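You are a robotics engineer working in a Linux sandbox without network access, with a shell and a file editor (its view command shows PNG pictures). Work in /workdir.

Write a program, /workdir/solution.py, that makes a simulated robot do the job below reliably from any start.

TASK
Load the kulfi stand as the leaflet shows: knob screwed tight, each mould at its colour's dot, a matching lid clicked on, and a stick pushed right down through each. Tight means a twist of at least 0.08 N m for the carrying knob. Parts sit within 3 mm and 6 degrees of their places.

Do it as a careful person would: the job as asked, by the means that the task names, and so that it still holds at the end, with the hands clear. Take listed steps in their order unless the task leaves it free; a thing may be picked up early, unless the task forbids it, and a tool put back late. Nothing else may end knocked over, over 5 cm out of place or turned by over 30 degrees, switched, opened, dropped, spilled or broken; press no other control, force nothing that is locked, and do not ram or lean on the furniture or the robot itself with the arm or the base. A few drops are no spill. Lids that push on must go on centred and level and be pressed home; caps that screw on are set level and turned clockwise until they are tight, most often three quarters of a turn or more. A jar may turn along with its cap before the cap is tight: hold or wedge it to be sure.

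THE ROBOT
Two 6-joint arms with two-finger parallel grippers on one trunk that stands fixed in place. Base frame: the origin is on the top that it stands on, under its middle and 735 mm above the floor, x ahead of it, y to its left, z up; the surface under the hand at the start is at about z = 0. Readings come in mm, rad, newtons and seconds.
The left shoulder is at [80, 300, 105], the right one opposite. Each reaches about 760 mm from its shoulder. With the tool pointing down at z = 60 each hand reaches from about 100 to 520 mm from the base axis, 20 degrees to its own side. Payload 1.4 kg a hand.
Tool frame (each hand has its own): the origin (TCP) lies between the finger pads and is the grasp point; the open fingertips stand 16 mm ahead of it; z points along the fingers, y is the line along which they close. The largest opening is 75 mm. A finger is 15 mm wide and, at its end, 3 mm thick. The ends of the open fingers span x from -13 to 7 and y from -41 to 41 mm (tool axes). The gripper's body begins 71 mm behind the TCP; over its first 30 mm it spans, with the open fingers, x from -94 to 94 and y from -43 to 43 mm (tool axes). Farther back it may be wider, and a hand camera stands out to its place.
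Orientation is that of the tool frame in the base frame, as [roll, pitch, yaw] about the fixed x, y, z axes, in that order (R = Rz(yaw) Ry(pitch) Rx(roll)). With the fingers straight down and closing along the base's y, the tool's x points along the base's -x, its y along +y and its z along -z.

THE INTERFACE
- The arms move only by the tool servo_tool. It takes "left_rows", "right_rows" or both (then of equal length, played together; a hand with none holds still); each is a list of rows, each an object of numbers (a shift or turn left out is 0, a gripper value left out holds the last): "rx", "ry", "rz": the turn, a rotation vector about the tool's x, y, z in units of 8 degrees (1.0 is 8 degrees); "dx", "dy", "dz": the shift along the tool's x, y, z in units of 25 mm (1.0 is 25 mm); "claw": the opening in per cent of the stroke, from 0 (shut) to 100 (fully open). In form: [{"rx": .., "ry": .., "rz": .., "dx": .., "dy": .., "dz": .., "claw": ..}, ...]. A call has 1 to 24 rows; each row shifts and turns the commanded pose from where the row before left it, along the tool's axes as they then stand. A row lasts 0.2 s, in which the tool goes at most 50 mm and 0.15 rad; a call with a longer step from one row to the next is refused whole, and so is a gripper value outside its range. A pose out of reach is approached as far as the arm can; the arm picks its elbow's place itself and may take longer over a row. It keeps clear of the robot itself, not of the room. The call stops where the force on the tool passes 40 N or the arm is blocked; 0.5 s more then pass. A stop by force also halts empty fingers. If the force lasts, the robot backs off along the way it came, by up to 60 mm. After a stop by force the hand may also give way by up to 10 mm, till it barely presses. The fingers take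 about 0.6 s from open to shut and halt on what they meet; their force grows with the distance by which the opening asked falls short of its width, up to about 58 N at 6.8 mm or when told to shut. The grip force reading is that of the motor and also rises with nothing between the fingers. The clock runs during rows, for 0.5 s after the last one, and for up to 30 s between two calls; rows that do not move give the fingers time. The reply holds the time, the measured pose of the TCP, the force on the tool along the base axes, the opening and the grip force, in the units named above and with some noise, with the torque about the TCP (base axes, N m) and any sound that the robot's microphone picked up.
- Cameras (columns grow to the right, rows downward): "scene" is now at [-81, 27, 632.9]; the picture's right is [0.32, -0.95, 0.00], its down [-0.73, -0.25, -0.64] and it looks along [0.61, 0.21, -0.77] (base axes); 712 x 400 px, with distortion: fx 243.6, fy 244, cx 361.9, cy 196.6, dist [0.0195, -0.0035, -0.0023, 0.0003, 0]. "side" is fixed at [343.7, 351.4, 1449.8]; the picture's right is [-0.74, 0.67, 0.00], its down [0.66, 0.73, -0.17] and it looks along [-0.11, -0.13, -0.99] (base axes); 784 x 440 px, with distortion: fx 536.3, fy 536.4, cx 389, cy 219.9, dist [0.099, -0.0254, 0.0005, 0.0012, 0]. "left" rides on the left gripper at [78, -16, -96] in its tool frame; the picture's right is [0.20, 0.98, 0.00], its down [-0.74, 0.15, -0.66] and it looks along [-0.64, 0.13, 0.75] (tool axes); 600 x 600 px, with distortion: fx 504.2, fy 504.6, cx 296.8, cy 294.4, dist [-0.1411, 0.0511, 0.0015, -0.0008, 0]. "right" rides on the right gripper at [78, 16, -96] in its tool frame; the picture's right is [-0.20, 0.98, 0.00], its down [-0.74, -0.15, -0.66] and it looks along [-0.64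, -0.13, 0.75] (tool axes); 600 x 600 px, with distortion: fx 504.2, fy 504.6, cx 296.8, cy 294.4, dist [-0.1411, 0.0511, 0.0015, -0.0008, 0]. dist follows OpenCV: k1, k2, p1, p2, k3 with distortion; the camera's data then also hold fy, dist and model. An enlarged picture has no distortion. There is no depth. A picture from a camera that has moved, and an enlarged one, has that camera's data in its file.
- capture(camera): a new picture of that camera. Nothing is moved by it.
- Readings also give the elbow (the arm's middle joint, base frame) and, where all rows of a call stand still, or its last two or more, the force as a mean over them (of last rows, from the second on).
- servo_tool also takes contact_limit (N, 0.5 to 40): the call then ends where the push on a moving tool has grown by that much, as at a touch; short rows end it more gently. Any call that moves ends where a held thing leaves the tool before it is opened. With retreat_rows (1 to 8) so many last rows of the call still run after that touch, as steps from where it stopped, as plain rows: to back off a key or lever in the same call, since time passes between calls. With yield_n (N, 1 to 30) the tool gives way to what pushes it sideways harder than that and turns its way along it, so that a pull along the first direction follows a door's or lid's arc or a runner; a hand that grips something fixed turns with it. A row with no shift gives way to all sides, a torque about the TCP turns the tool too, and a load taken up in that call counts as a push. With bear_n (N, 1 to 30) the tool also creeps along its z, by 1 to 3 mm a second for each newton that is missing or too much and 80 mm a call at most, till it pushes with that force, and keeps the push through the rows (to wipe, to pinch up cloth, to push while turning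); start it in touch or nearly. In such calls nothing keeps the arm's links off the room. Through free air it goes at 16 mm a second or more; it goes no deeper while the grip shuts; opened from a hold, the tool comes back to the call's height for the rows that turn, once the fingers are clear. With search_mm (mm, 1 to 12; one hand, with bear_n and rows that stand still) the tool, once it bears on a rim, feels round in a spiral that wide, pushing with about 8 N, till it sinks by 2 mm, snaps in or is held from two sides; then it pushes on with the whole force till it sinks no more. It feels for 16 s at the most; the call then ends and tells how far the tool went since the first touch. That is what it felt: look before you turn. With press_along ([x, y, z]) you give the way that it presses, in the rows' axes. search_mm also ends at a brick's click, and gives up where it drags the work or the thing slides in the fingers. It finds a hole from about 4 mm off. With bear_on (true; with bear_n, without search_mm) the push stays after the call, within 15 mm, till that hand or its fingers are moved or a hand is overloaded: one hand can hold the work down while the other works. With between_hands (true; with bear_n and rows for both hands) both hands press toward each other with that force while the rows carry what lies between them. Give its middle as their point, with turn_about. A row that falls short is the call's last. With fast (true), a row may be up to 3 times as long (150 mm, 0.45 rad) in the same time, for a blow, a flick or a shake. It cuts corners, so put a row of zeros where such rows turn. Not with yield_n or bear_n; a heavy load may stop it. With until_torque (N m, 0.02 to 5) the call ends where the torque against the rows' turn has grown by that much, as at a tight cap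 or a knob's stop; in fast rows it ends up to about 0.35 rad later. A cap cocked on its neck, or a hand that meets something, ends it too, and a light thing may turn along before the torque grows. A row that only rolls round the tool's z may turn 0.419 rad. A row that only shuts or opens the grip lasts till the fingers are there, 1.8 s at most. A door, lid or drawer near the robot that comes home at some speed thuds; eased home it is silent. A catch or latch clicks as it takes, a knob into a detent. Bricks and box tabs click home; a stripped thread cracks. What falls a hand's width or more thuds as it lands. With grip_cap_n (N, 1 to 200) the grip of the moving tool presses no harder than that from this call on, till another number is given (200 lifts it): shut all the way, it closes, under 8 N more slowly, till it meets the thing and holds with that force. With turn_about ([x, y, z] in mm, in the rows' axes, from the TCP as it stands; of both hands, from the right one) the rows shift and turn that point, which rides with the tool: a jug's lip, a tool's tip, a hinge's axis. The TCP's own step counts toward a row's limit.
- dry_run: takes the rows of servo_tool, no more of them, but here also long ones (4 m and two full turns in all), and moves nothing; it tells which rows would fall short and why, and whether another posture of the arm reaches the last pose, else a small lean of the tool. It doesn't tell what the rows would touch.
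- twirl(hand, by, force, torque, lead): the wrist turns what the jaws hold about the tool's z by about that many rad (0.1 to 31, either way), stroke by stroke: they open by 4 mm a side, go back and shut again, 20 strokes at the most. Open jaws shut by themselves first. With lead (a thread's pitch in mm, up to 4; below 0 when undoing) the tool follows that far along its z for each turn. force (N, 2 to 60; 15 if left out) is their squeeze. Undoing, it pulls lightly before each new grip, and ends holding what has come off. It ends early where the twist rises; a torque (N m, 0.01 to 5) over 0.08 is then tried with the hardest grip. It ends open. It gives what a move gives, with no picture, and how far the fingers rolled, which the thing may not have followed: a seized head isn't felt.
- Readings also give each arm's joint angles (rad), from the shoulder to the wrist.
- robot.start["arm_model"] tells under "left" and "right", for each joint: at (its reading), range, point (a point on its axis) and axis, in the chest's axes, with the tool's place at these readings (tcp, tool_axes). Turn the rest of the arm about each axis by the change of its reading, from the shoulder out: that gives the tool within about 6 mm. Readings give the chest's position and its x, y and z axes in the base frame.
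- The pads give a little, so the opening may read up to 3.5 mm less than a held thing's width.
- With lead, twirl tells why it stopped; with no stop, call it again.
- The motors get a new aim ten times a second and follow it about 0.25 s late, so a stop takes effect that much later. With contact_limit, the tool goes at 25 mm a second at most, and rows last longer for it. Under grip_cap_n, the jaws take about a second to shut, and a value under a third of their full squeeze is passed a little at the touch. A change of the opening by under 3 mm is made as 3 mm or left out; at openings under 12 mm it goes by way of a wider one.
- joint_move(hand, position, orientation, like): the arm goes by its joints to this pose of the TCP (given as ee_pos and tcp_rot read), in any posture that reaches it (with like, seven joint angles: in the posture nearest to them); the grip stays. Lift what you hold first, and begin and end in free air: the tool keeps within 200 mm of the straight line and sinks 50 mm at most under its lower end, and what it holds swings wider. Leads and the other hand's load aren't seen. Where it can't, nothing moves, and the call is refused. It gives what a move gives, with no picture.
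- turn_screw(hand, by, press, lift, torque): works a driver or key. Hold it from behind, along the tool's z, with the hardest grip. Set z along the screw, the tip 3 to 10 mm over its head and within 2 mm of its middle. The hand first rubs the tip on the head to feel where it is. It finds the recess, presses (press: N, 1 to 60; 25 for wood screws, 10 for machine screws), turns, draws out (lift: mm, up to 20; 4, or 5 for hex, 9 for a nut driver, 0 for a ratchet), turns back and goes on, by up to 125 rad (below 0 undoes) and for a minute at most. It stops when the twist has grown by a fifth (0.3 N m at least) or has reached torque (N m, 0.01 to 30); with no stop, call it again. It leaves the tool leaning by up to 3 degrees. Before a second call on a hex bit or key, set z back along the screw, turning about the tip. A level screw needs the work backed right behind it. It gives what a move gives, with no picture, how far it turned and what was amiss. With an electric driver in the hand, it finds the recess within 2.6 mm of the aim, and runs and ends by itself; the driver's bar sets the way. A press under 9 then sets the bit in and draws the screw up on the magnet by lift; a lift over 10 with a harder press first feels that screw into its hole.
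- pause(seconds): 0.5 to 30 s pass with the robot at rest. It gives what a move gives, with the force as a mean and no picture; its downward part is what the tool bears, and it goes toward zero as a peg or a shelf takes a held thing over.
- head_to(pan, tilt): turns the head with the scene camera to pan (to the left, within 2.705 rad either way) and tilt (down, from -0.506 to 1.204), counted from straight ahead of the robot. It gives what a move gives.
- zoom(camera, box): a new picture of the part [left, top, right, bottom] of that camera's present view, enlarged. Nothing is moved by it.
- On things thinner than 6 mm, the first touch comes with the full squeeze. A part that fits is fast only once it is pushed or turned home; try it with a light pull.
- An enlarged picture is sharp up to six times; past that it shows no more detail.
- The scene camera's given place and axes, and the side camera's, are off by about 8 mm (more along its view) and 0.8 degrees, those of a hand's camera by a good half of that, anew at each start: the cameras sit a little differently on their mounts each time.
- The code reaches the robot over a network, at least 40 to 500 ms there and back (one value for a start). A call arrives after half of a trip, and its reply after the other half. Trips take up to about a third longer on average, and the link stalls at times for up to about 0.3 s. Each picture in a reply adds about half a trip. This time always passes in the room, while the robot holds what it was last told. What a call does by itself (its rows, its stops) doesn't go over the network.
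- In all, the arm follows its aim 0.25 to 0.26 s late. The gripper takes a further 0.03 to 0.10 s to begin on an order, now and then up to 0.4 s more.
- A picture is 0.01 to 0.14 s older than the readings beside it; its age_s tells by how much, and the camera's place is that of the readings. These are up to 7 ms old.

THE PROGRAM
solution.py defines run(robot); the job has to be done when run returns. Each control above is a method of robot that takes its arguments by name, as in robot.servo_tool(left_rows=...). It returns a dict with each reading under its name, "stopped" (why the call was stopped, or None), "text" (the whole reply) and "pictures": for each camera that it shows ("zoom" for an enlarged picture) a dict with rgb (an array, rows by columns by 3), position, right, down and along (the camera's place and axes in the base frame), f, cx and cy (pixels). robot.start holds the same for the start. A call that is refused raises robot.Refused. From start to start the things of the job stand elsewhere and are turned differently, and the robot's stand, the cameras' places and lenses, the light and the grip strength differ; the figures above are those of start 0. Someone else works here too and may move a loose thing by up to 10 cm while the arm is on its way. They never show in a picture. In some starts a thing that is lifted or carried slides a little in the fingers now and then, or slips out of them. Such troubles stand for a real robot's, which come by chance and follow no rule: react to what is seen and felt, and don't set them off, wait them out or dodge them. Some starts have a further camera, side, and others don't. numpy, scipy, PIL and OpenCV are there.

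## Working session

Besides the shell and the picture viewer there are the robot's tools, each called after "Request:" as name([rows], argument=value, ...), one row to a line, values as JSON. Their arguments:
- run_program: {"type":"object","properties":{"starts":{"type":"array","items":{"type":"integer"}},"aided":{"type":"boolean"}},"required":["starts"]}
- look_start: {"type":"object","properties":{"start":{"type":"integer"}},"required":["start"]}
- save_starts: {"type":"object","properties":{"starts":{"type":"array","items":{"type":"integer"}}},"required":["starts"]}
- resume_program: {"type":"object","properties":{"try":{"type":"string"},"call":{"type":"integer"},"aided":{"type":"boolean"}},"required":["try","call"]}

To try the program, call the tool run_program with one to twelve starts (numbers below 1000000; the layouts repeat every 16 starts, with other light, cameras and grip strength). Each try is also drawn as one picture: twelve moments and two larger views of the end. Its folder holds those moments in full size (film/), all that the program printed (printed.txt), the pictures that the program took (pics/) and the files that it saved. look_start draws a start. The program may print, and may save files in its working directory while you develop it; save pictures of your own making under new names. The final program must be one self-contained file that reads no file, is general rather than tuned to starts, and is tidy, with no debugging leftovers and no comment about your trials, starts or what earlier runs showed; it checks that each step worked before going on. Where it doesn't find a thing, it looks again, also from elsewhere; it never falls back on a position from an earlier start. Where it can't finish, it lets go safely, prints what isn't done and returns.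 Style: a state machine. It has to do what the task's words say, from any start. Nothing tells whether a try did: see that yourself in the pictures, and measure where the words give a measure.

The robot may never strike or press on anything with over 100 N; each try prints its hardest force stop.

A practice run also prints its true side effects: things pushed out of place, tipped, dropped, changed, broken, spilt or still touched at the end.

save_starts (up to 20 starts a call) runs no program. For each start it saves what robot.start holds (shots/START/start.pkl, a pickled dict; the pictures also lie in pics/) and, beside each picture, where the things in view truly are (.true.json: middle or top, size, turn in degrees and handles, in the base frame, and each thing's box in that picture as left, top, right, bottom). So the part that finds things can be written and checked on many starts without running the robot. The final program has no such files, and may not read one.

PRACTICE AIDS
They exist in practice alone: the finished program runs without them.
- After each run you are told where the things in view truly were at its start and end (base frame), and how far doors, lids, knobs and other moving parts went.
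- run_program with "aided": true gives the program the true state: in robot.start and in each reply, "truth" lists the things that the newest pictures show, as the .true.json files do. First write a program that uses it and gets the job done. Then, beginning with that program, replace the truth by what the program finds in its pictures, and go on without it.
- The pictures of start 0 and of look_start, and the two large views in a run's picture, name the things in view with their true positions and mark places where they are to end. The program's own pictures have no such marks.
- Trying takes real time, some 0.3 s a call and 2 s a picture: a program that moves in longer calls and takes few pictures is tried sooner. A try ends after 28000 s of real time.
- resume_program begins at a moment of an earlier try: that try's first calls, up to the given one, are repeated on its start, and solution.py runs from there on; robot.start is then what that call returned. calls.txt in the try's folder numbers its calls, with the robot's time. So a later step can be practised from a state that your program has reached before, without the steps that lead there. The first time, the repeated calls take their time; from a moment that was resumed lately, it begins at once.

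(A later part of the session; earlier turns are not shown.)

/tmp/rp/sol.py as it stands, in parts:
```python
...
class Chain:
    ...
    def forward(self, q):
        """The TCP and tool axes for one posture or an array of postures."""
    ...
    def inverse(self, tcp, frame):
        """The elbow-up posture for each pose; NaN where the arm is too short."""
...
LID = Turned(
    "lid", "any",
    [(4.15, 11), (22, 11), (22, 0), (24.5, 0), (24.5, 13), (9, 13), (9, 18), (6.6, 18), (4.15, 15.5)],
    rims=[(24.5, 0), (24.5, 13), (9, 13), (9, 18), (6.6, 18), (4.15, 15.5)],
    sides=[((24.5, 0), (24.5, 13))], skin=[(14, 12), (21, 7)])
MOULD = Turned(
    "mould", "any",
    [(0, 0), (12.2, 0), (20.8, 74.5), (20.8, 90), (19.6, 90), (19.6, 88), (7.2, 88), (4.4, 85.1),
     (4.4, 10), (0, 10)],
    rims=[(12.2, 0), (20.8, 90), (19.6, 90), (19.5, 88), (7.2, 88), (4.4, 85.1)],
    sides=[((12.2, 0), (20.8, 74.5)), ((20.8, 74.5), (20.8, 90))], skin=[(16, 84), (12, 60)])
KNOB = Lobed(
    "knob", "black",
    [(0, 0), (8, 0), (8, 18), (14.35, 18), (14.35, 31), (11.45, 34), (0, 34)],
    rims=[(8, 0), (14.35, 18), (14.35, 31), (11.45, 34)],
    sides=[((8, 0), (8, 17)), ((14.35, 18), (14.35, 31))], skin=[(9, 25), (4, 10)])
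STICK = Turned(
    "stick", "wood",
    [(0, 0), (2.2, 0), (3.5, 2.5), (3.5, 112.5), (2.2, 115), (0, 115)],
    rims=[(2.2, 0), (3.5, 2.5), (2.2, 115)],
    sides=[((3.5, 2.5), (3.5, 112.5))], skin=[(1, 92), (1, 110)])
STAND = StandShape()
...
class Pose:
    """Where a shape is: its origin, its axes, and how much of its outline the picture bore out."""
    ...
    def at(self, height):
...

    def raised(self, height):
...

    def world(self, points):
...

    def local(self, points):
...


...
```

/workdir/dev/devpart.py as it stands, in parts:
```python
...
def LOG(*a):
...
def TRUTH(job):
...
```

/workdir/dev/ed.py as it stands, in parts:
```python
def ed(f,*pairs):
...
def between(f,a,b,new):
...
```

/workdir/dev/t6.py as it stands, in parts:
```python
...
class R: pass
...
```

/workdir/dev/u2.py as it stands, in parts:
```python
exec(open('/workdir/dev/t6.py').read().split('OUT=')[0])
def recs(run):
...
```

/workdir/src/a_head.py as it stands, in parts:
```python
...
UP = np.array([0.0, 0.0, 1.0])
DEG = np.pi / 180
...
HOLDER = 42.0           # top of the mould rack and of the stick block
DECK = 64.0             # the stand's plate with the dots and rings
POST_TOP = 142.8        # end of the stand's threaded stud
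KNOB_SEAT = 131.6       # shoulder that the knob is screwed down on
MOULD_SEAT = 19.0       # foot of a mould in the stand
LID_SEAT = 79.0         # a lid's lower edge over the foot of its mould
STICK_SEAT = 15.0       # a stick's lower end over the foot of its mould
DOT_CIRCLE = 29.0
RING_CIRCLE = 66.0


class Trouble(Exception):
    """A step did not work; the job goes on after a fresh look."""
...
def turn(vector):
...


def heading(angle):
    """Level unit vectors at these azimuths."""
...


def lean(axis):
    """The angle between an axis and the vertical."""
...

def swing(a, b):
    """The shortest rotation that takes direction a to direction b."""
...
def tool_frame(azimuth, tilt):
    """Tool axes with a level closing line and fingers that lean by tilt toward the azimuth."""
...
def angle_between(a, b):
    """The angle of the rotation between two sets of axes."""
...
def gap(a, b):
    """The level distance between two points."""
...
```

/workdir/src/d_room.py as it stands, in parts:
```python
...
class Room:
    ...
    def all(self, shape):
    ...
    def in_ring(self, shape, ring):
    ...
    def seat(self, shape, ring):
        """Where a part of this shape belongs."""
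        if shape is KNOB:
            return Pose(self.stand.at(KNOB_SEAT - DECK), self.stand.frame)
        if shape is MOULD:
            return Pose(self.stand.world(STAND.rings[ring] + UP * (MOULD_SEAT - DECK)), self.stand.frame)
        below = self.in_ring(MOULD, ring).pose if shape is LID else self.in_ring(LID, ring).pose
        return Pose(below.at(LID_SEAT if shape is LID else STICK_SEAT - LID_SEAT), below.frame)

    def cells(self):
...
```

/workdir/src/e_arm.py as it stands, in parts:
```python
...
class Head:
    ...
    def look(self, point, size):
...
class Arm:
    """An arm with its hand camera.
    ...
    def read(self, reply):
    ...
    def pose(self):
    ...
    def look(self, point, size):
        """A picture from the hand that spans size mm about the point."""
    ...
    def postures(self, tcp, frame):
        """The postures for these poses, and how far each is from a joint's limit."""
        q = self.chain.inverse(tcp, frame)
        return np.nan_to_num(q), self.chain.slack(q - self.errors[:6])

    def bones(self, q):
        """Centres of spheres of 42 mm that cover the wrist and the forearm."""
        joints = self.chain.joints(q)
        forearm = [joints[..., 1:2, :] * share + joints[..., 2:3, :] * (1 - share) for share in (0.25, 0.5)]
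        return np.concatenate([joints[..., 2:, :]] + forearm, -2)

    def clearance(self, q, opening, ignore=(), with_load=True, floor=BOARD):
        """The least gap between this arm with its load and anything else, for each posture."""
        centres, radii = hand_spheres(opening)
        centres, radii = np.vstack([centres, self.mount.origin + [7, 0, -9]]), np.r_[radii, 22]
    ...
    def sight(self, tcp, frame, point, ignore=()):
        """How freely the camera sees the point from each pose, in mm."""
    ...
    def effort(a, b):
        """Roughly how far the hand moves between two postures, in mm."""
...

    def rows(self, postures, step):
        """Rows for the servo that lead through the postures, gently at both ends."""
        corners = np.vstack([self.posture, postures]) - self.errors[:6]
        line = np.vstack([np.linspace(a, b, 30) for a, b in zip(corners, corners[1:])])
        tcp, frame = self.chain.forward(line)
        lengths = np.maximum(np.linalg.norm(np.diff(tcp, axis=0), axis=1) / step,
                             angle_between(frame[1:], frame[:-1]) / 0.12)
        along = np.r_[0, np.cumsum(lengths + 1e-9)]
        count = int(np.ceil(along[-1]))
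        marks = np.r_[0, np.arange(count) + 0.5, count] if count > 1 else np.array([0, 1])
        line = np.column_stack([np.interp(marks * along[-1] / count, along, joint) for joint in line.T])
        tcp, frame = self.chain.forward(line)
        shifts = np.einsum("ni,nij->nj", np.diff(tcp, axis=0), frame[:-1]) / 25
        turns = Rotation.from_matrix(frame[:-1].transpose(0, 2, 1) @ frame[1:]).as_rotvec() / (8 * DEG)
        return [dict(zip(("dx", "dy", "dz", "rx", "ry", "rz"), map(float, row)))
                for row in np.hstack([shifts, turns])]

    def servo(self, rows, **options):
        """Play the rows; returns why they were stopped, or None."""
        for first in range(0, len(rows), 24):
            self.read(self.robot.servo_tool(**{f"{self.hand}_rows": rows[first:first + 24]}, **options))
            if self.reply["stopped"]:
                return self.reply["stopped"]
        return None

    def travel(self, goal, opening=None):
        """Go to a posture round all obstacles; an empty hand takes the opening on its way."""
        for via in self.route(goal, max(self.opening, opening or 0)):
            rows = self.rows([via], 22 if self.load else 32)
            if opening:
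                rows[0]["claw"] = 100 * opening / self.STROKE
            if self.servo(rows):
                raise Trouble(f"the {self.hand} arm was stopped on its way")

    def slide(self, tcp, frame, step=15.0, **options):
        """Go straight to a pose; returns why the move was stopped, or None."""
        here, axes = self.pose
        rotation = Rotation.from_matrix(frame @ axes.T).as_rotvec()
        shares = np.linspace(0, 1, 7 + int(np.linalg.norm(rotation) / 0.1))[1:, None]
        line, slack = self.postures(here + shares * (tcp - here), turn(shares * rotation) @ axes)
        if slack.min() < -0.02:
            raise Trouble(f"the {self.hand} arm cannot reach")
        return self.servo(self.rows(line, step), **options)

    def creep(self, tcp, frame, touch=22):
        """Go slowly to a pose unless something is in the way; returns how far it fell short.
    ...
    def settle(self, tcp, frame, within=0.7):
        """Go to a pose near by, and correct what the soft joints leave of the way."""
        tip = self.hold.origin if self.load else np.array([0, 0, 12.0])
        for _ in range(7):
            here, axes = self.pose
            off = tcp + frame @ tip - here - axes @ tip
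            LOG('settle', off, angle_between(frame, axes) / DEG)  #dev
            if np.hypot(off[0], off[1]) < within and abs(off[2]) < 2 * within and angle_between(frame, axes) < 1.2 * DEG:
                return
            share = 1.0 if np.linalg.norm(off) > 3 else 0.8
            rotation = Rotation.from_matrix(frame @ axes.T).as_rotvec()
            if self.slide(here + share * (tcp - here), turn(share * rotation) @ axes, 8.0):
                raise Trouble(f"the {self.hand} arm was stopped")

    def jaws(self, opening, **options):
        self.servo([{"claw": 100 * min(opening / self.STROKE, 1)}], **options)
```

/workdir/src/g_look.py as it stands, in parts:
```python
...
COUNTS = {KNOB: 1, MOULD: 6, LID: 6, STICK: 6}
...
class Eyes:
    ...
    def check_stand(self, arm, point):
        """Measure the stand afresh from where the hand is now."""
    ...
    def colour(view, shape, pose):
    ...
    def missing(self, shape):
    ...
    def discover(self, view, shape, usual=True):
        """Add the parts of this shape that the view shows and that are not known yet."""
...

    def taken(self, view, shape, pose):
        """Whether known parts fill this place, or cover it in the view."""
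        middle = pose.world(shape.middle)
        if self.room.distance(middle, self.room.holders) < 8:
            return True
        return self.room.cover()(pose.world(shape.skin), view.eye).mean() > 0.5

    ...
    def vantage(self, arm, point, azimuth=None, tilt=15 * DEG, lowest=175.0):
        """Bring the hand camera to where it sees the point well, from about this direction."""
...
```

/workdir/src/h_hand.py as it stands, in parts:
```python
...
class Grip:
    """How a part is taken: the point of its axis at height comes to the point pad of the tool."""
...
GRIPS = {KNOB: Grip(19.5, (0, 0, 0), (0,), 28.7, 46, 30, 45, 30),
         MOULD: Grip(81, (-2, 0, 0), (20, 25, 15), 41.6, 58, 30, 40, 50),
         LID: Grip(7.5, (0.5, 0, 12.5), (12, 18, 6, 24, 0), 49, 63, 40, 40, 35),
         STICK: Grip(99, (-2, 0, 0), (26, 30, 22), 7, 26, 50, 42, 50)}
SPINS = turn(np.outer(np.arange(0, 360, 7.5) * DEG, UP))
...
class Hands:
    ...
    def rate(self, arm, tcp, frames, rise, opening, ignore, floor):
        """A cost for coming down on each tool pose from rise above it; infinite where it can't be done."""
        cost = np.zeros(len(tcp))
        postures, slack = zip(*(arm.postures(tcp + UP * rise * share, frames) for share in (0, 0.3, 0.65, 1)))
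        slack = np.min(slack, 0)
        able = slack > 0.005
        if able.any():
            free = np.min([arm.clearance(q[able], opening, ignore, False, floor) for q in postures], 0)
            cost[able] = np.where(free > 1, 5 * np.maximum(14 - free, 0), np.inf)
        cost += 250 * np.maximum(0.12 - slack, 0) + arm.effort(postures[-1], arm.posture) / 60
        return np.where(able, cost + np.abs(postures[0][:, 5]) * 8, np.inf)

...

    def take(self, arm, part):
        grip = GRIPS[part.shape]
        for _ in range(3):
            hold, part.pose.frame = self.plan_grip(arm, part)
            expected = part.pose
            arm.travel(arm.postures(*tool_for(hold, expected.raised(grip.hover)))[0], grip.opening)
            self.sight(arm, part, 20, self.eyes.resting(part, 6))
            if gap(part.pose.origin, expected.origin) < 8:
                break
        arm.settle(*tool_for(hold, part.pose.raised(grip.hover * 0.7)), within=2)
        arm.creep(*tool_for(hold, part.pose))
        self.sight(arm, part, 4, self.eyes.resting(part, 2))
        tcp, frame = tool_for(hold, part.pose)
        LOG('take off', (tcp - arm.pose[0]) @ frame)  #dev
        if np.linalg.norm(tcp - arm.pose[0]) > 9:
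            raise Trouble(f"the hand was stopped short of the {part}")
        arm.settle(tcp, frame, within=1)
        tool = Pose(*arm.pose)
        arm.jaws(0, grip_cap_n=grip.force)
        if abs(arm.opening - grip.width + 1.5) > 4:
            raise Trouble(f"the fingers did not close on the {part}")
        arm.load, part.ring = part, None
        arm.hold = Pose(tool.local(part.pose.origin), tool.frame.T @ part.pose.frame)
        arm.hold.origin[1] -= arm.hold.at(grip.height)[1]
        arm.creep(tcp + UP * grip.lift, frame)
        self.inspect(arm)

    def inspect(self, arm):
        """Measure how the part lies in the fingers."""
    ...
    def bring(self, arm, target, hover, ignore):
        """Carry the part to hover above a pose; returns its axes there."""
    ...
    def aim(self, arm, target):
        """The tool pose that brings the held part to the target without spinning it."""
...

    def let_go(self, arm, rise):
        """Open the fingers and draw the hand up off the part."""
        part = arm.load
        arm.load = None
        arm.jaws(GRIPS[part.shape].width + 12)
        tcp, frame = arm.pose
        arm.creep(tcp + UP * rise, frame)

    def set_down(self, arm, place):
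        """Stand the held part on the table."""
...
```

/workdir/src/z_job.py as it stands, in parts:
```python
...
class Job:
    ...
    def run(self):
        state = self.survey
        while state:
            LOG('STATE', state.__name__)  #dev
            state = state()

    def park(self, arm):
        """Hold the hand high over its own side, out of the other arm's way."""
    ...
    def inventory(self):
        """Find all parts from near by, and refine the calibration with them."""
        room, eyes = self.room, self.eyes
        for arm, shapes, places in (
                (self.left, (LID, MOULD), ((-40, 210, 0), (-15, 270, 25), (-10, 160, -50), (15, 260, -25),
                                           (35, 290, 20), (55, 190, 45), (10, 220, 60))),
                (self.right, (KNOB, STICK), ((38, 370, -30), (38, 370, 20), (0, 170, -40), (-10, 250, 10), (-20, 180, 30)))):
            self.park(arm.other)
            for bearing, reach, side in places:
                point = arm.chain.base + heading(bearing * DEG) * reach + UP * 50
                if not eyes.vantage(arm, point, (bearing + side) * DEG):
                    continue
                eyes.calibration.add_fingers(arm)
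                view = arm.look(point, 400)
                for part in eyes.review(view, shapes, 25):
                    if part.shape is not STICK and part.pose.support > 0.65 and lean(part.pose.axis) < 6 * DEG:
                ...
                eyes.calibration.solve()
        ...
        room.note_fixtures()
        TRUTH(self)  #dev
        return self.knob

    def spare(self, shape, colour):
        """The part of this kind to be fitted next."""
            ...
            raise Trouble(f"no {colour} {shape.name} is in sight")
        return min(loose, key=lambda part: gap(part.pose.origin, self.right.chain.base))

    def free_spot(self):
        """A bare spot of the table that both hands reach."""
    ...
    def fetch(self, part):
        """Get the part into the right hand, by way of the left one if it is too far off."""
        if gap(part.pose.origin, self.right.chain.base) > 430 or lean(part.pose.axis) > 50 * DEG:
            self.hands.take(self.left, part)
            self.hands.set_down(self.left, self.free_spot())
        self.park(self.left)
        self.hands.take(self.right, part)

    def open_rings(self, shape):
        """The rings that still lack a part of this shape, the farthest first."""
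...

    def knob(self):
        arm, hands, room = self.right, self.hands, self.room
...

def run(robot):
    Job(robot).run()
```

```bash
cd /workdir
cat > /tmp/e.py <<'E'
import sys; sys.path.insert(0,'/workdir/dev')
from ed import *
ed('src/a_head.py',
'''DECK = 64.0 ''','''DECK = 63.0 ''',
'''POST_TOP = 142.8 ''','''POST_TOP = 141.8 ''',
'''KNOB_SEAT = 131.6       # shoulder that the knob is screwed down on
MOULD_SEAT = 19.0 ''','''KNOB_SEAT = 130.3       # shoulder that the knob is screwed down on
THREAD = 6.0            # how far the knob goes down while it is screwed on, at 1 mm a turn
MOULD_SEAT = 18.0 ''')
ed('src/e_arm.py',
'''        """The postures for these poses, and how far each is from a joint's limit."""
        q = self.chain.inverse(tcp, frame)
        return np.nan_to_num(q), self.chain.slack(q - self.errors[:6])
''','''        """The postures for these poses, and how far each is from a joint's limit.

        Where the wrist cannot bend quite far enough, the tool leans outward a little, and
        the slack is negative by that lean. It is -inf for poses out of reach.
        """
        q, ease = self.chain.inverse(tcp, frame), 0.0
        outward = np.cross(heading(np.nan_to_num(q[..., 0])), UP)
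        for _ in range(2):
            ease = np.clip(ease + np.nan_to_num(q[..., 3] - self.errors[3] - self.chain.high[3] + 0.015), 0, 6 * DEG)
            q = self.chain.inverse(tcp, turn(outward * ease[..., None]) @ frame)
        slack = self.chain.slack(q - self.errors[:6])
        return np.nan_to_num(q), np.where(slack < -0.005, -np.inf, np.where(ease > 0, -ease, slack))
''',
'''        if slack.min() < -0.02:
            raise Trouble(f"the {self.hand} arm cannot reach")
        return self.servo(self.rows(line, step), **options)
''','''        if slack.min() == -np.inf:
            raise Trouble(f"the {self.hand} arm cannot reach")
        return self.servo(self.rows(line, step, arc), **options)
''',
'''    def slide(self, tcp, frame, step=15.0, **options):''','''    def slide(self, tcp, frame, step=15.0, arc=0.12, **options):''',
'''    def rows(self, postures, step):
        """Rows for the servo that lead through the postures, gently at both ends."""''',
'''    def rows(self, postures, step, arc=0.12):
        """Rows of at most step mm and arc rad that lead through the postures, gently at both ends."""''',
'''angle_between(frame[1:], frame[:-1]) / 0.12)''','''angle_between(frame[1:], frame[:-1]) / arc)''',
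'''            self.read(self.robot.servo_tool(**{f"{self.hand}_rows": rows[first:first + 24]}, **options))
            if self.reply["stopped"]:
                return self.reply["stopped"]
        return None
''','''            self.read(self.robot.servo_tool(**{f"{self.hand}_rows": rows[first:first + 24]}, **options))
            stopped = self.reply["stopped"]
            self.check_load(wait="left the tool" in (stopped or ""))
            if stopped:
                return stopped
        return None

    def check_load(self, wait):
        """Notice that the fingers have shut on nothing."""
        if self.load and wait:
            self.read(self.robot.pause(seconds=1.5))
        if self.load and self.opening < 0.6 * self.load.shape.radius:
            part, self.load = self.load, None
            part.lost = True
            raise Trouble(f"the {part} slipped out of the fingers")
''',
'''        tip = self.hold.origin if self.load else np.array([0, 0, 12.0])
''','''        tip = self.hold.origin if self.load else np.array([0, 0, 12.0])
        goal, slack = self.postures(tcp, frame)
        if slack > -np.inf:
            eased = self.chain.forward(goal)[1]
            tcp, frame = tcp + (frame - eased) @ tip, eased
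''',
'''    def jaws(self, opening, **options):''','''    def push(self, direction, force, **options):
        """Press in a direction with this force; returns whether something clicked."""
        way = [float(value) for value in direction @ self.pose[1]]
        self.servo([{"dz": 0.0}] * 8, bear_n=force, press_along=way, **options)
        return "click" in self.reply["text"]

    def jaws(self, opening, **options):''')
ed('src/h_hand.py',
'''        able = slack > 0.005
''','''        able = slack > -np.inf
''',
'''        cost += 250 * np.maximum(0.12 - slack, 0) + arm.effort(postures[-1], arm.posture) / 60
''','''        cost += np.interp(slack, [-0.1, 0, 0.12], [180, 30, 0]) + arm.effort(postures[-1], arm.posture) / 60
''',
'''STICK: Grip(99, (-2, 0, 0), (26, 30, 22), 7, 26, 50, 42, 50)}''','''STICK: Grip(104, (-1, 0, 3), (26, 30, 22), 7, 26, 50, 36, 45)}''')
ed('src/d_room.py',
'''        below = self.in_ring(MOULD, ring).pose if shape is LID else self.in_ring(LID, ring).pose
        return Pose(below.at(LID_SEAT if shape is LID else STICK_SEAT - LID_SEAT), below.frame)
''','''        if shape is LID:
            top, depth = self.in_ring(MOULD, ring).pose.at(MOULD.height), MOULD.height - LID_SEAT
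        else:
            top, depth = self.in_ring(LID, ring).pose.at(LID.height), LID_SEAT + LID.height - STICK_SEAT
        return Pose(top - self.stand.axis * depth, self.stand.frame)

    def offset(self, part):
        """How far the top of a fitted part is aside of its place and above it, and how far it leans."""
        seat = self.seat(part.shape, part.ring)
        x, y, z = seat.local(part.pose.at(part.shape.height))
        return np.hypot(x, y), z - part.shape.height, lean(part.pose.axis @ seat.frame)
''')
between('src/z_job.py','    def knob(self):','def run(robot)','''    def choose(self):
        """Go on with the first step of the leaflet that is not done."""
        if not any(knob.done for knob in self.room.all(KNOB)):
            return self.screw if self.room.in_ring(KNOB, POST) else self.knob
        for shape, state in ((MOULD, self.mould), (LID, self.lid), (STICK, self.stick)):
            if self.open_rings(shape):
                return state
        return self.finish

    def knob(self):
        """Set the knob on the stand's stud."""
        arm, hands, room = self.right, self.hands, self.room
        knob, stud = self.spare(KNOB, "black"), POST_TOP - KNOB_SEAT
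        self.fetch(knob)
        hands.bring(arm, room.seat(KNOB, POST), stud + 5, [])
        self.eyes.check_stand(arm, room.stand.origin)
        hands.enter(arm, POST, stud, THREAD - 1)
        return self.screw

    def screw(self):
        """Turn the knob clockwise, stroke by stroke, until it resists on its shoulder."""
        arm, hands, room = self.right, self.hands, self.room
        knob = room.in_ring(KNOB, POST)
        if not arm.load:
            hands.take(arm, knob, lift=False)
        for _ in range(24):
            near = room.offset(knob)[1] < 1.6
            if hands.twist(arm, 0.05 if near else 0.12) and room.offset(knob)[1] < 2:
                hands.let_go(arm, 20)
                hands.sight(arm, knob, 4, (3, 3, 3 * DEG))
                LOG('knob', room.offset(knob))  #dev
                knob.done = room.offset(knob)[1] < 2
                return self.choose
            hands.wind_back(arm)
        raise Trouble("the knob does not get tight")

    def mould(self):
        """Stand a mould in the ring at a dot of its colour."""
        arm, hands, room = self.right, self.hands, self.room
        ring = self.open_rings(MOULD)[0]
        mould, depth = self.spare(MOULD, STAND.COLOURS[ring]), DECK - MOULD_SEAT
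        self.fetch(mould)
        hands.bring(arm, room.seat(MOULD, ring), depth + 8, [])
        self.eyes.check_stand(arm, room.stand.world(STAND.rings[ring] * 0.7))
        hands.enter(arm, ring, depth, 12)
        arm.settle(*hands.aim(arm, room.seat(MOULD, ring).raised(12)), within=0.8)
        arm.creep(*hands.aim(arm, room.seat(MOULD, ring).raised(-4)))
        hands.let_go(arm, 35)
        hands.sight(arm, mould, 4, (3, 5, 1 * DEG))
        LOG('seated', room.offset(mould))  #dev
        mould.done = True
        return self.choose

    def lid(self):
        """Click a lid on a mould of its colour."""
        arm, hands, room = self.right, self.hands, self.room
        ring = self.open_rings(LID)[0]
        mould = room.in_ring(MOULD, ring)
        lid, depth = self.spare(LID, mould.colour), MOULD.height - LID_SEAT
        self.fetch(lid)
        hands.bring(arm, room.seat(LID, ring), depth + 34, [mould])
        hands.sight(arm, mould, 4, (2, 1.5, 1 * DEG))
        hands.enter(arm, ring, depth, 4)
        LOG('before push', room.offset(lid))  #dev
        clicked = arm.push(-room.stand.axis, 25)
        LOG('after push', clicked, room.offset(lid))  #dev
        hands.let_go(arm, 35)
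        hands.sight(arm, lid, 4, (3, 5, 3 * DEG))
        LOG('seated', room.offset(lid))  #dev
        lid.done = True
        return self.choose

    def stick(self):
        """Push a stick right down through a lid."""
        arm, hands, room = self.right, self.hands, self.room
        ring = self.open_rings(STICK)[0]
        mould, lid = room.in_ring(MOULD, ring), room.in_ring(LID, ring)
        stick, depth = self.spare(STICK, "wood"), LID_SEAT + LID.height - STICK_SEAT
        self.fetch(stick)
        hands.bring(arm, room.seat(STICK, ring), depth + 10, [mould, lid])
        hands.sight(arm, lid, 4, (2, 1.5, 1 * DEG))
        hands.enter(arm, ring, depth, depth - 20)
        arm.creep(*hands.aim(arm, room.seat(STICK, ring).raised(5)))
        LOG('before push', room.offset(stick))  #dev
        clicked = arm.push(-room.stand.axis, 20)
        LOG('after push', clicked, room.offset(stick))  #dev
        hands.let_go(arm, 30)
        hands.sight(arm, stick, 4, (2, 5, 2 * DEG))
        LOG('seated', room.offset(stick))  #dev
        stick.done = True
        return self.choose

    def recover(self):
        """Get the hands clear, and look for what has gone missing."""
        for arm in self.arms:
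            self.hands.get_clear(arm)
        return self.search if any(self.eyes.missing(shape) > 0 for shape in COUNTS) else self.choose

    def search(self):
        """Look for missing parts with the head, and then from near by, where they were last seen first."""
        eyes, room = self.eyes, self.room
        last = [part.pose.origin * [1, 1, 0] for part in room.parts if part.lost]
        places = last + [np.array([x, y, 0.0]) for x in (170, 340) for y in range(-400, 481, 160)]
        places.sort(key=lambda place: min((gap(place, other) for other in last), default=0))
        for place in places:
            arm = self.right if place[1] < 60 else self.left
            self.park(arm.other)
            for side in (0, 50, -50):
                ahead = np.arctan2(*(place - arm.chain.base)[1::-1])
                if eyes.vantage(arm, place + 30 * UP, ahead + side * DEG):
                    eyes.rummage(arm.look(place + 30 * UP, 400))
                if not any(eyes.missing(shape) > 0 for shape in COUNTS):
                    return self.choose
        return self.finish

    def finish(self):
        """Put away what is held, draw the hands clear and tell what is not done."""
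        for arm in self.arms:
            self.hands.get_clear(arm)
            self.park(arm)
        return None


''')
ed('src/z_job.py',
'''        state = self.survey
        while state:
            LOG('STATE', state.__name__)  #dev
            state = state()
''','''        state, troubles = self.survey, 0
        while state:
            LOG('STATE', state.__name__)  #dev
            try:
                state = state()
            except Trouble as trouble:
                print(f"{state.__name__}: {trouble}")
                LOG('TROUBLE', trouble)  #dev
                troubles += 1
                state = None if state == self.finish else self.recover if troubles < 6 else self.finish
''',
'''        TRUTH(self)  #dev
        return self.knob
''','''        TRUTH(self)  #dev
        return self.recover
''',
'''        return min(loose, key=lambda part: gap(part.pose.origin, self.right.chain.base))
''','''        held = [part for part in loose if part in (self.left.load, self.right.load)]
        return min(held or loose, key=lambda part: gap(part.pose.origin, self.right.chain.base))
''',
'''        if gap(part.pose.origin, self.right.chain.base) > 430 or lean(part.pose.axis) > 50 * DEG:
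            self.hands.take(self.left, part)
            self.hands.set_down(self.left, self.free_spot())
        self.park(self.left)
        self.hands.take(self.right, part)
''','''        left, right = self.arms
        far = gap(part.pose.origin, right.chain.base) > 430
        if part is not right.load and (far or part is left.load):
            self.park(right)
            if part is not left.load:
                self.hands.take(left, part)
            self.hands.set_down(left, self.free_spot())
        self.park(left)
        if part is not right.load:
            self.hands.take(right, part)
''')
ed('src/a_head.py','''RING_CIRCLE = 66.0
''','''RING_CIRCLE = 66.0
POST = 6                # the knob's place, numbered after the six rings
''')
ed('src/g_look.py','''    def taken(self, view, shape, pose):''','''    def rummage(self, view):
        """Add the missing parts that the view shows, however they rest."""
        for usual in (True, False):
            for shape in COUNTS:
                self.discover(view, shape, usual)

    def taken(self, view, shape, pose):''')
ed('src/h_hand.py',
'''    def take(self, arm, part):
''','''    def take(self, arm, part, lift=True):
''',
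'''        tool = Pose(*arm.pose)
        arm.jaws(0, grip_cap_n=grip.force)
        if abs(arm.opening - grip.width + 1.5) > 4:
            raise Trouble(f"the fingers did not close on the {part}")
        arm.load, part.ring = part, None
        arm.hold = Pose(tool.local(part.pose.origin), tool.frame.T @ part.pose.frame)
        arm.hold.origin[1] -= arm.hold.at(grip.height)[1]
        arm.creep(tcp + UP * grip.lift, frame)
        self.inspect(arm)
''','''        self.grasp(arm, part)
        if lift:
            part.ring = None
            arm.creep(tcp + UP * grip.lift, frame)
            self.inspect(arm)

    def grasp(self, arm, part):
        grip, tool = GRIPS[part.shape], Pose(*arm.pose)
        arm.jaws(0, grip_cap_n=grip.force)
        if abs(arm.opening - grip.width + 1.5) > 4:
            arm.jaws(grip.opening)
            raise Trouble(f"the fingers did not close on the {part}")
        arm.load, arm.hold = part, Pose(tool.local(part.pose.origin), tool.frame.T @ part.pose.frame)
        arm.hold.origin[1] -= arm.hold.at(grip.height)[1]
''',
'''    def let_go(self, arm, rise):''','''    def enter(self, arm, ring, mouth, until):
        """Lower the held part from mouth to until above its seat; it has to get past the mouth."""
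        part = arm.load
        seat = self.room.seat(part.shape, ring)
        arm.settle(*self.aim(arm, seat.raised(mouth + 4)), within=1.5)
        self.inspect(arm)
        arm.settle(*self.aim(arm, seat.raised(mouth + 3)))
        arm.creep(*self.aim(arm, seat.raised(until)))
        self.inspect(arm)
        LOG('entered', seat.local(part.pose.origin))  #dev
        if seat.local(part.pose.origin)[2] > mouth - 2.5:
            raise Trouble(f"the {part} did not go in")
        part.ring = ring

    def twist(self, arm, arc):
        """Turn the held knob clockwise as far as the wrist goes; returns whether it resisted twice running."""
        stuck = False
        while (angle := min(arm.reading[5] + 90 * DEG, 170 * DEG)) > 12 * DEG:
            tcp, frame = arm.pose
            stopped = arm.slide(tcp - UP * (angle / (2 * np.pi) + 0.3), turn(-UP * angle) @ frame,
                                arc=arc, until_torque=0.2)
            LOG('stroke', angle_between(frame, arm.pose[1]) / DEG, angle / DEG)  #dev
            if not stopped:
                break
            if stuck and angle_between(frame, arm.pose[1]) < 10 * DEG:
                return True
            stuck, arc = True, 0.05
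        return False

    def wind_back(self, arm):
        """Let go of the knob, turn the hand back and take hold again."""
        knob, arm.load = arm.load, None
        arm.jaws(GRIPS[KNOB].opening)
        tcp, frame = arm.pose
        arm.slide(tcp, turn(UP * min(85 * DEG - arm.reading[5], 170 * DEG)) @ frame, arc=0.14)
        self.sight(arm, knob, 4, (3, 6, 3 * DEG))
        arm.settle(knob.pose.at(GRIPS[KNOB].height), swing(arm.pose[1][:, 2], -self.room.stand.axis) @ arm.pose[1])
        self.grasp(arm, knob)

    def get_clear(self, arm):
        """Raise the hand over everything; it keeps hold of a part that is not in its place yet."""
        arm.check_load(wait=True)
        if arm.load and arm.load.ring is not None:
            self.let_go(arm, 5)
        tcp, frame = arm.pose
        heights = np.arange(tcp[2] + 5, 175, 5)[:, None]
        heights = heights[arm.postures(tcp * [1, 1, 0] + UP * heights, frame)[1] > -np.inf]
        if len(heights):
            arm.creep(tcp * [1, 1, 0] + UP * heights.max(), frame)

    def let_go(self, arm, rise):''')
E
python3 /tmp/e.py && python3 build.py && cat > /tmp/t.py <<'E'
exec(open('/workdir/dev/u2.py').read().split("if __name__")[0])
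Rr=recs('014'); rb=R(); rb.start=Rr[0][2]
a=Arm(rb,'right',None); print(a.chain.low/DEG,a.chain.high/DEG)
for z in (150,160,170,180,190,200,210):
    q,s=a.postures(np.array([283,-190,z*1.]),tool_frame(0.4,0)); p,F=a.chain.forward(q); print(z,q/DEG,s/DEG,p,lean(-F[:,2])/DEG)
E
python3 /tmp/t.py; grep -h "calib n" runs/0{08,09,10,11,12}*/log.txt | awk 'NF>20' | cut -c1-330 | tail -3; for r in runs/0{05,06,07,08,09,10,11,12}*; do echo $r $(grep "calib n" $r/log.txt 2>/dev/null | tail -1 | cut -c1-260); done
```

```text
1803 lines
[-148.  -88.  -88. -178.  -88. -118.] [173. 118.  85.  -2.  88. 118.]
150 [25.77  4.65  4.04 -8.69 -0.   -2.85] 6.691220991931143 [ 283. -190.  150.] 0.0
160 [25.77  4.89  1.5  -6.39 -0.   -2.85] 4.386027092169733 [ 283. -190.  160.] 0.0
170 [25.77  5.22 -1.16 -4.06 -0.   -2.85] 2.058950108229127 [ 283. -190.  170.] 0.0
180 [25.77  4.52 -2.92 -2.85 -0.   -2.85] -1.251448403101001 [ 283. -190.  180.] 1.251448403101007
190 [25.77  2.75 -3.71 -2.84  0.   -2.85] -3.802862076695224 [ 283. -190.  190.] 3.8028620766951575
200 [25.77  1.39 -4.87 -2.52 -0.   -2.85] -6.0 [ 283. -190.  200.] 6.000000000000086
210 [25.77  2.12 -8.02 -0.1  -0.   -2.85] -inf [ 283. -190.  210.] 6.000000000000086
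62|82 calib n 32 rms 0.62 stand [ 285.12 -185.9    64.  ] [-0.9  0.1  0.3 -0.3  4.5 -1.4  0.4 -0.1  0.3  1.5  1.8  3.7 -4.3 -0.1  0.5] [ 0.5 -0.3 -0.3 -0.4  0.9  0.2 -0.1 -0.1 -0.1  0.3  0.6 -1.2 -0.1  0.2 -0.2]  levels [11.9 10.8  9.4  8.7  8.7 10.4 10.4  8.5 11.4 10.6 13.1]
65|84 calib n 32 rms 0.61 stand [ 285.13 -185.89   64.  ] [-0.9  0.1  0.3 -0.3  4.5 -1.4  0.4 -0.1  0.3  1.5  1.8  3.7 -4.3 -0.1  0.5] [ 0.5 -0.3 -0.3 -0.4  0.9  0.2 -0.1 -0.1 -0.1  0.3  0.6 -1.1 -0.1  0.2 -0.2]  levels [11.9 10.8  9.4  8.7  8.7 10.4 10.4  8.5 11.4 10.6 13.1]
65|84 calib n 32 rms 0.69 stand [ 285.3 -185.9   64. ] [-0.9  0.4 -0.3  0.2  4.5 -1.5  0.3 -0.1  0.3  1.8  1.8  3.8 -4.3 -0.1  0.7] [ 0.5 -0.2 -0.4 -0.4  0.9  0.2 -0.1 -0.1 -0.   0.3  0.6 -1.1 -0.3  0.2 -0.4]  levels [12.4 12.2 11.7 11.2 11.  12.2 12.1 10.9 12.7 12.2 12.4]
runs/005_start15
runs/005_start2
runs/005_start7
runs/006_start9
runs/007_start1 12|22 calib n 1 rms 0.28 stand [ 274.15 -143.52 62. ] [-0. 0. 0. 0. 0. -0. -0. 0. 0. 0. 0. 0.] [0. 0. 0. 0. 0. 0. 0. 0. 0. 0. 0. 0.] [ -0.57 -0.32 0.2 0. 0. -13.64]
runs/008_start1 46|83 calib n 18 rms 1.18 stand [ 278.84 -146.96 62. ] [-2.24 -1.01 2.41 -5.02 0.25 -0.26 0.09 0.25 0.35 -3.82 -3.71 8.37] [-2.38 1.4 1.21 1.65 -2.03 1.06 0.08 0.36 0.18 -0.03 2.57 -4.06] [ -0.43 0.03 0.79 4.7 0.67 -13.85]
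runs/009_start1 52|97 calib n 31 rms 0.97 stand [ 274.49 -151.69 62. ] [-3.05 0.74 -0.28 -3.36 0.68 0.69 -0.01 -0.01 0.03 -4.2 -2.21 6.69] [-2.14 -0.43 1.3 2.77 -1.38 1.11 -0.08 -0.22 -0.34 -1.02 3.08 0.33] [ -0.52 0.11 0.74 1.42 -3.06 -13.83]
runs/009_start12 55|112 calib n 31 rms 0.74 stand [ 265.68 -192.89 62. ] [-1.13 0.5 1.09 1.67 0.88 0.95 -0.28 0.7 0.62 -7.19 -0.92 9.66] [ 0. -0.93 2.09 2.49 -0.18 1.86 -0.47 -0.22 -0.26 0.38 -1.15 2.74] [-0.34 0.06 -0.07 0.35 -3.78 -7.09]
runs/009_start7 55|104 calib n 33 rms 0.76 stand [ 276.77 -188.52 62. ] [ 0.74 0.84 0.34 2.52 -0.1 2.65 -0.36 0.67 0.52 -0.78 -2.78 -0.49] [ 1.86 -0.71 0.98 0.03 -1.64 0.95 -0.35 -0.2 -0.22 0.45 -0.08 -0.96] [-0.43 0.18 -0.81 -5.36 -6.82 -2.41]
runs/010_start2 58|84 calib n 33 rms 0.65 stand [ 284.72 -186.53 64. ] [-0.8 0.4 0.2 -0.3 4.3 -1.8 0.2 0.1 0.1 1.2 0.4 1. -3.9 -0.3 -0.3] [ 0.4 -0.3 -0.2 -0.4 0.9 0.2 -0.2 -0.1 -0.1 0.7 0.2 -2.3 -0.1 0.4 -0.9] levels [12.4 12.3 11.9 11.2 11. 12.1 12. 10.8
runs/011_start2 65|84 calib n 32 rms 0.69 stand [ 285.3 -185.9 64. ] [-0.9 0.4 -0.3 0.2 4.5 -1.5 0.3 -0.1 0.3 1.8 1.8 3.8 -4.3 -0.1 0.7] [ 0.5 -0.2 -0.4 -0.4 0.9 0.2 -0.1 -0.1 -0. 0.3 0.6 -1.1 -0.3 0.2 -0.4] levels [12.4 12.2 11.7 11.2 11. 12.2 12.1 10.9 12
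runs/012_start2
runs/012_start9
```

Request:
run_program(starts=[2,9], aided=true)

```text
start 2: the program ran to its end; ended at 390 s after 222 calls; force stops 0; side effects: none; picture: runs/015_start2/film.png
truly, at the start (base frame, mm): pista kulfi mould middle [262.0, 442.0, 57.0], turned -90.0 degrees; bamboo stick middle [208.0, -335.0, 70.0], turned -90.0 degrees; mango kulfi mould middle [188.0, 361.0, 57.0], turned -90.0 degrees; bamboo stick middle [278.0, -335.0, 70.0], turned -90.0 degrees; rose kulfi mould middle [337.0, 442.0, 57.0], turned -90.0 degrees; bamboo stick middle [348.0, -335.0, 70.0], turned -90.0 degrees; pista kulfi mould middle [338.0, 362.0, 57.0], turned -90.0 degrees; bamboo stick middle [228.0, -385.0, 70.0], turned -90.0 degrees; mango kulfi mould middle [187.0, 441.0, 57.0], turned -90.0 degrees; bamboo stick middle [298.0, -385.0, 70.0], turned -90.0 degrees; rose kulfi mould middle [263.0, 362.0, 57.0], turned -90.0 degrees; bamboo stick middle [368.0, -385.0, 70.0], turned -90.0 degrees; carrying knob middle [373.0, -70.0, 29.0], turned -90.0 degrees; mould lid middle [264.0, 187.0, 21.0], turned -90.0 degrees; mould lid middle [342.0, 272.0, 21.0], turned -90.0 degrees; mould lid middle [184.0, 271.0, 21.0], turned -90.0 degrees
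truly, at the end (base frame, mm): pista kulfi mould middle [262.0, 442.0, 57.0], turned -90.0 degrees; bamboo stick middle [208.0, -335.0, 70.0], turned -90.0 degrees; mango kulfi mould middle [188.0, 361.0, 57.0], turned -90.0 degrees; bamboo stick middle [278.0, -335.0, 70.0], turned -90.0 degrees; rose kulfi mould middle [337.0, 442.0, 57.0], turned -90.0 degrees; bamboo stick middle [348.0, -335.0, 70.0], turned -90.0 degrees; pista kulfi mould middle [338.0, 362.0, 57.0], turned -90.0 degrees; bamboo stick middle [228.0, -385.0, 70.0], turned -90.0 degrees; mango kulfi mould middle [187.0, 441.0, 57.0], turned -90.0 degrees; bamboo stick middle [298.0, -385.0, 70.0], turned -90.0 degrees; rose kulfi mould middle [263.0, 362.0, 57.0], turned -90.0 degrees; bamboo stick middle [368.0, -385.0, 70.0], turned -90.0 degrees; carrying knob middle [283.0, -189.0, 147.0], turned -97.0 degrees; mould lid middle [264.0, 187.0, 21.0], turned -90.0 degrees; mould lid middle [342.0, 272.0, 21.0], turned -90.0 degrees; mould lid middle [184.0, 271.0, 21.0], turned -90.0 degrees
knob: the knob did not go in
mould: the left hand cannot get at the pink mould
mould: the left hand cannot get at the pink mould
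mould: the left hand cannot get at the pink mould
mould: the left hand cannot get at the pink mould
mould: the left hand cannot get at the pink mould

start 9: the program ran to its end; ended at 805 s after 426 calls; force stops 0; side effects: none; picture: runs/015_start9/film.png
truly, at the start (base frame, mm): pista kulfi mould middle [288.0, 455.0, 57.0], turned -90.0 degrees; bamboo stick middle [208.0, -335.0, 70.0], turned -90.0 degrees; mango kulfi mould middle [213.0, 375.0, 57.0], turned -90.0 degrees; bamboo stick middle [278.0, -335.0, 70.0], turned -90.0 degrees; rose kulfi mould middle [363.0, 455.0, 57.0], turned -90.0 degrees; bamboo stick middle [348.0, -335.0, 70.0], turned -90.0 degrees; pista kulfi mould middle [363.0, 375.0, 57.0], turned -90.0 degrees; bamboo stick middle [228.0, -385.0, 70.0], turned -90.0 degrees; mango kulfi mould middle [127.0, 433.0, 16.0], turned 115.0 degrees; bamboo stick middle [298.0, -385.0, 70.0], turned -90.0 degrees; rose kulfi mould middle [288.0, 375.0, 57.0], turned -90.0 degrees; bamboo stick middle [368.0, -385.0, 70.0], turned -90.0 degrees; carrying knob middle [373.0, -70.0, 29.0], turned -90.0 degrees; mould lid middle [288.0, 200.0, 21.0], turned -90.0 degrees; mould lid middle [363.0, 307.0, 21.0], turned 80.0 degrees; mould lid middle [209.0, 285.0, 21.0], turned -90.0 degrees
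truly, at the end (base frame, mm): pista kulfi mould middle [282.0, -256.0, 63.0], turned -180.0 degrees; bamboo stick middle [208.0, -335.0, 70.0], turned -90.0 degrees; mango kulfi mould middle [341.0, -224.0, 63.0], turned 44.0 degrees; bamboo stick middle [278.0, -335.0, 70.0], turned -90.0 degrees; rose kulfi mould middle [363.0, 455.0, 57.0], turned -90.0 degrees; bamboo stick middle [348.0, -335.0, 70.0], turned -90.0 degrees; pista kulfi mould middle [284.0, -125.0, 63.0], turned -169.0 degrees; bamboo stick middle [228.0, -385.0, 70.0], turned -90.0 degrees; mango kulfi mould middle [127.0, 433.0, 16.0], turned 115.0 degrees; bamboo stick middle [298.0, -385.0, 70.0], turned -90.0 degrees; rose kulfi mould middle [340.0, -158.0, 63.0], turned 130.0 degrees; bamboo stick middle [368.0, -385.0, 70.0], turned -90.0 degrees; carrying knob middle [282.0, -190.0, 147.0], turned -97.0 degrees; mould lid middle [288.0, 200.0, 21.0], turned -90.0 degrees; mould lid middle [363.0, 307.0, 21.0], turned 80.0 degrees; mould lid middle [209.0, 285.0, 21.0], turned -90.0 degrees
knob: the knob did not go in
mould: the left hand cannot get at the orange mould
mould: the left hand cannot get at the orange mould
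mould: the left hand cannot get at the orange mould
mould: the left hand cannot get at the orange mould
mould: the left hand cannot get at the orange mould
```

```bash
cd /workdir; grep -E "STATE|TROUBLE|entered|stroke|knob|plan_grip|seated|Trace" runs/015_start2/log.txt | grep -v truth | cut -c1-200 | tail -62; echo; grep -E "STATE|TROUBLE|entered|plan_grip|seated|Trace|knob \(|calib" runs/015_start9/log.txt | grep -v truth| cut -c1-250 | tail -50
```

```text
90|119 see knob True sup 0.85 [ 285.16 -187.53  148.13] lean 0.41 d [-0.19 -0.67 -0.4 ]
92|119 see knob True sup 0.84 [ 285.02 -187.72  148.17] lean 0.34 d [-0.13 -0.17  0.04]
97|123 see knob True sup 0.84 [ 284.94 -186.21  136.3 ] lean 0.42 d [-0.18 -0.28 -0.14]
97|123 entered [0.76 0.5  6.25]
97|123 STATE screw
98|127 stroke 92.41 92.8
101|134 see knob True sup 0.91 [ 285.11 -185.82  135.52] lean 0.19 d [ 0.57  0.77 -0.5 ]
110|147 stroke 153.78 154.84
113|152 see knob True sup 0.87 [ 285.24 -186.24  135.23] lean 0.25 d [0.61 0.42 0.41]
116|161 stroke 153.81 154.87
119|167 see knob True sup 0.94 [ 284.85 -186.01  134.9 ] lean 0.34 d [ 0.17  0.97 -0.71]
121|175 stroke 154.63 155.46
124|180 see knob True sup 0.87 [ 284.79 -185.68  134.37] lean 0.14 d [ 0.1   1.39 -0.14]
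127|188 stroke 155.64 155.91
130|194 see knob True sup 0.93 [ 284.7  -185.41  133.98] lean 0.3 d [-0.45  2.32 -1.69]
135|205 stroke 155.8 156.09
138|211 see knob True sup 0.9 [ 284.71 -185.55  133.49] lean 0.16 d [0.15 1.4  0.31]
142|220 stroke 155.54 156.03
145|227 see knob True sup 0.93 [ 284.54 -185.24  132.9 ] lean 0.23 d [-0.05  1.58  0.24]
149|236 stroke 155.48 156.06
152|242 see knob True sup 0.9 [ 284.74 -185.68  132.6 ] lean 0.17 d [0.39 1.35 0.56]
159|254 stroke 154.82 155.39
162|260 see knob True sup 0.91 [ 284.54 -185.49  132.15] lean 0.18 d [0.22 1.2  0.32]
171|273 stroke 153.53 154.85
174|279 see knob True sup 0.93 [ 284.53 -185.57  131.85] lean 0.27 d [ 0.02  1.24 -0.08]
177|288 stroke 155.26 155.75
180|294 see knob True sup 0.86 [ 284.62 -185.45  131.33] lean 0.28 d [ 0.16  0.79 -0.06]
190|314 stroke 155.63 156.29
193|320 see knob True sup 0.94 [ 284.61 -185.48  130.88] lean 0.26 d [0.47 1.14 0.13]
198|337 stroke 154.74 155.44
201|342 see knob True sup 0.89 [ 283.87 -185.63  130.92] lean 0.17 d [-0.3   1.04  0.62]
209|362 stroke 155.01 155.71
212|368 see knob True sup 0.93 [ 284.48 -185.53  129.81] lean 0.37 d [ 0.85  0.83 -0.41]
216|381 stroke 58.89 155.66
217|382 stroke 0.4 103.35
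220|385 see knob True sup 0.9 [ 284.84 -186.68  129.72] lean 0.56 d [ 0.2  -0.93  1.  ]
220|385 knob (0.6972126353075095, -0.32398876950071553, 0.0067767844676853576)
220|385 STATE choose
220|385 STATE mould
222|390 plan_grip pink mould cost inf tilt 45.0
222|390 TROUBLE the left hand cannot get at the pink mould
222|390 STATE recover
222|390 STATE choose
222|390 STATE mould
222|390 plan_grip pink mould cost inf tilt 45.0
222|390 TROUBLE the left hand cannot get at the pink mould
222|390 STATE recover
222|390 STATE choose
222|390 STATE mould
222|390 plan_grip pink mould cost inf tilt 45.0
222|390 TROUBLE the left hand cannot get at the pink mould
222|390 STATE recover
222|390 STATE choose
222|390 STATE mould
222|390 plan_grip pink mould cost inf tilt 45.0
222|390 TROUBLE the left hand cannot get at the pink mould
222|390 STATE recover
222|390 STATE choose
222|390 STATE mould
222|390 plan_grip pink mould cost inf tilt 45.0
222|390 TROUBLE the left hand cannot get at the pink mould
222|390 STATE finish

225|487 knob (1.4069980584300874, 0.032207677836950666, 0.005978797973076471)
225|487 STATE choose
225|487 STATE mould
227|492 plan_grip pink mould cost 2.88 tilt 20.0
247|526 plan_grip pink mould cost 13.76 tilt 20.0
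268|555 entered [-1.01  0.41 12.55]
275|564 seated (0.5472970416912303, 0.09903476265249367, 0.0090100045344218)
275|564 STATE choose
275|564 STATE mould
276|568 plan_grip orange mould cost 5.58 tilt 20.0
294|598 plan_grip orange mould cost 12.98 tilt 20.0
320|635 entered [ 0.2   0.29 13.91]
326|643 seated (1.583891114849868, -0.030892418819348677, 0.016513499777090854)
326|643 STATE choose
326|643 STATE mould
327|647 plan_grip green mould cost 3.0 tilt 20.0
345|678 plan_grip green mould cost 13.64 tilt 20.0
369|710 entered [-2.14 -0.61 12.53]
376|719 seated (1.199255886457192, -0.4636070598765798, 0.011403790736382058)
376|719 STATE choose
376|719 STATE mould
378|725 plan_grip green mould cost 2.12 tilt 20.0
396|757 plan_grip green mould cost 13.86 tilt 20.0
418|791 entered [-1.31 -0.88 12.5 ]
424|799 seated (1.0122193383260611, -0.02198024212589189, 0.01719213250711447)
424|799 STATE choose
424|799 STATE mould
426|805 plan_grip orange mould cost inf tilt 45.0
426|805 TROUBLE the left hand cannot get at the orange mould
426|805 STATE recover
426|805 STATE choose
426|805 STATE mould
426|805 plan_grip orange mould cost inf tilt 45.0
426|805 TROUBLE the left hand cannot get at the orange mould
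426|805 STATE recover
426|805 STATE choose
426|805 STATE mould
426|805 plan_grip orange mould cost inf tilt 45.0
426|805 TROUBLE the left hand cannot get at the orange mould
426|805 STATE recover
426|805 STATE choose
426|805 STATE mould
426|805 plan_grip orange mould cost inf tilt 45.0
426|805 TROUBLE the left hand cannot get at the orange mould
426|805 STATE recover
426|805 STATE choose
426|805 STATE mould
426|805 plan_grip orange mould cost inf tilt 45.0
426|805 TROUBLE the left hand cannot get at the orange mould
426|805 STATE finish
```

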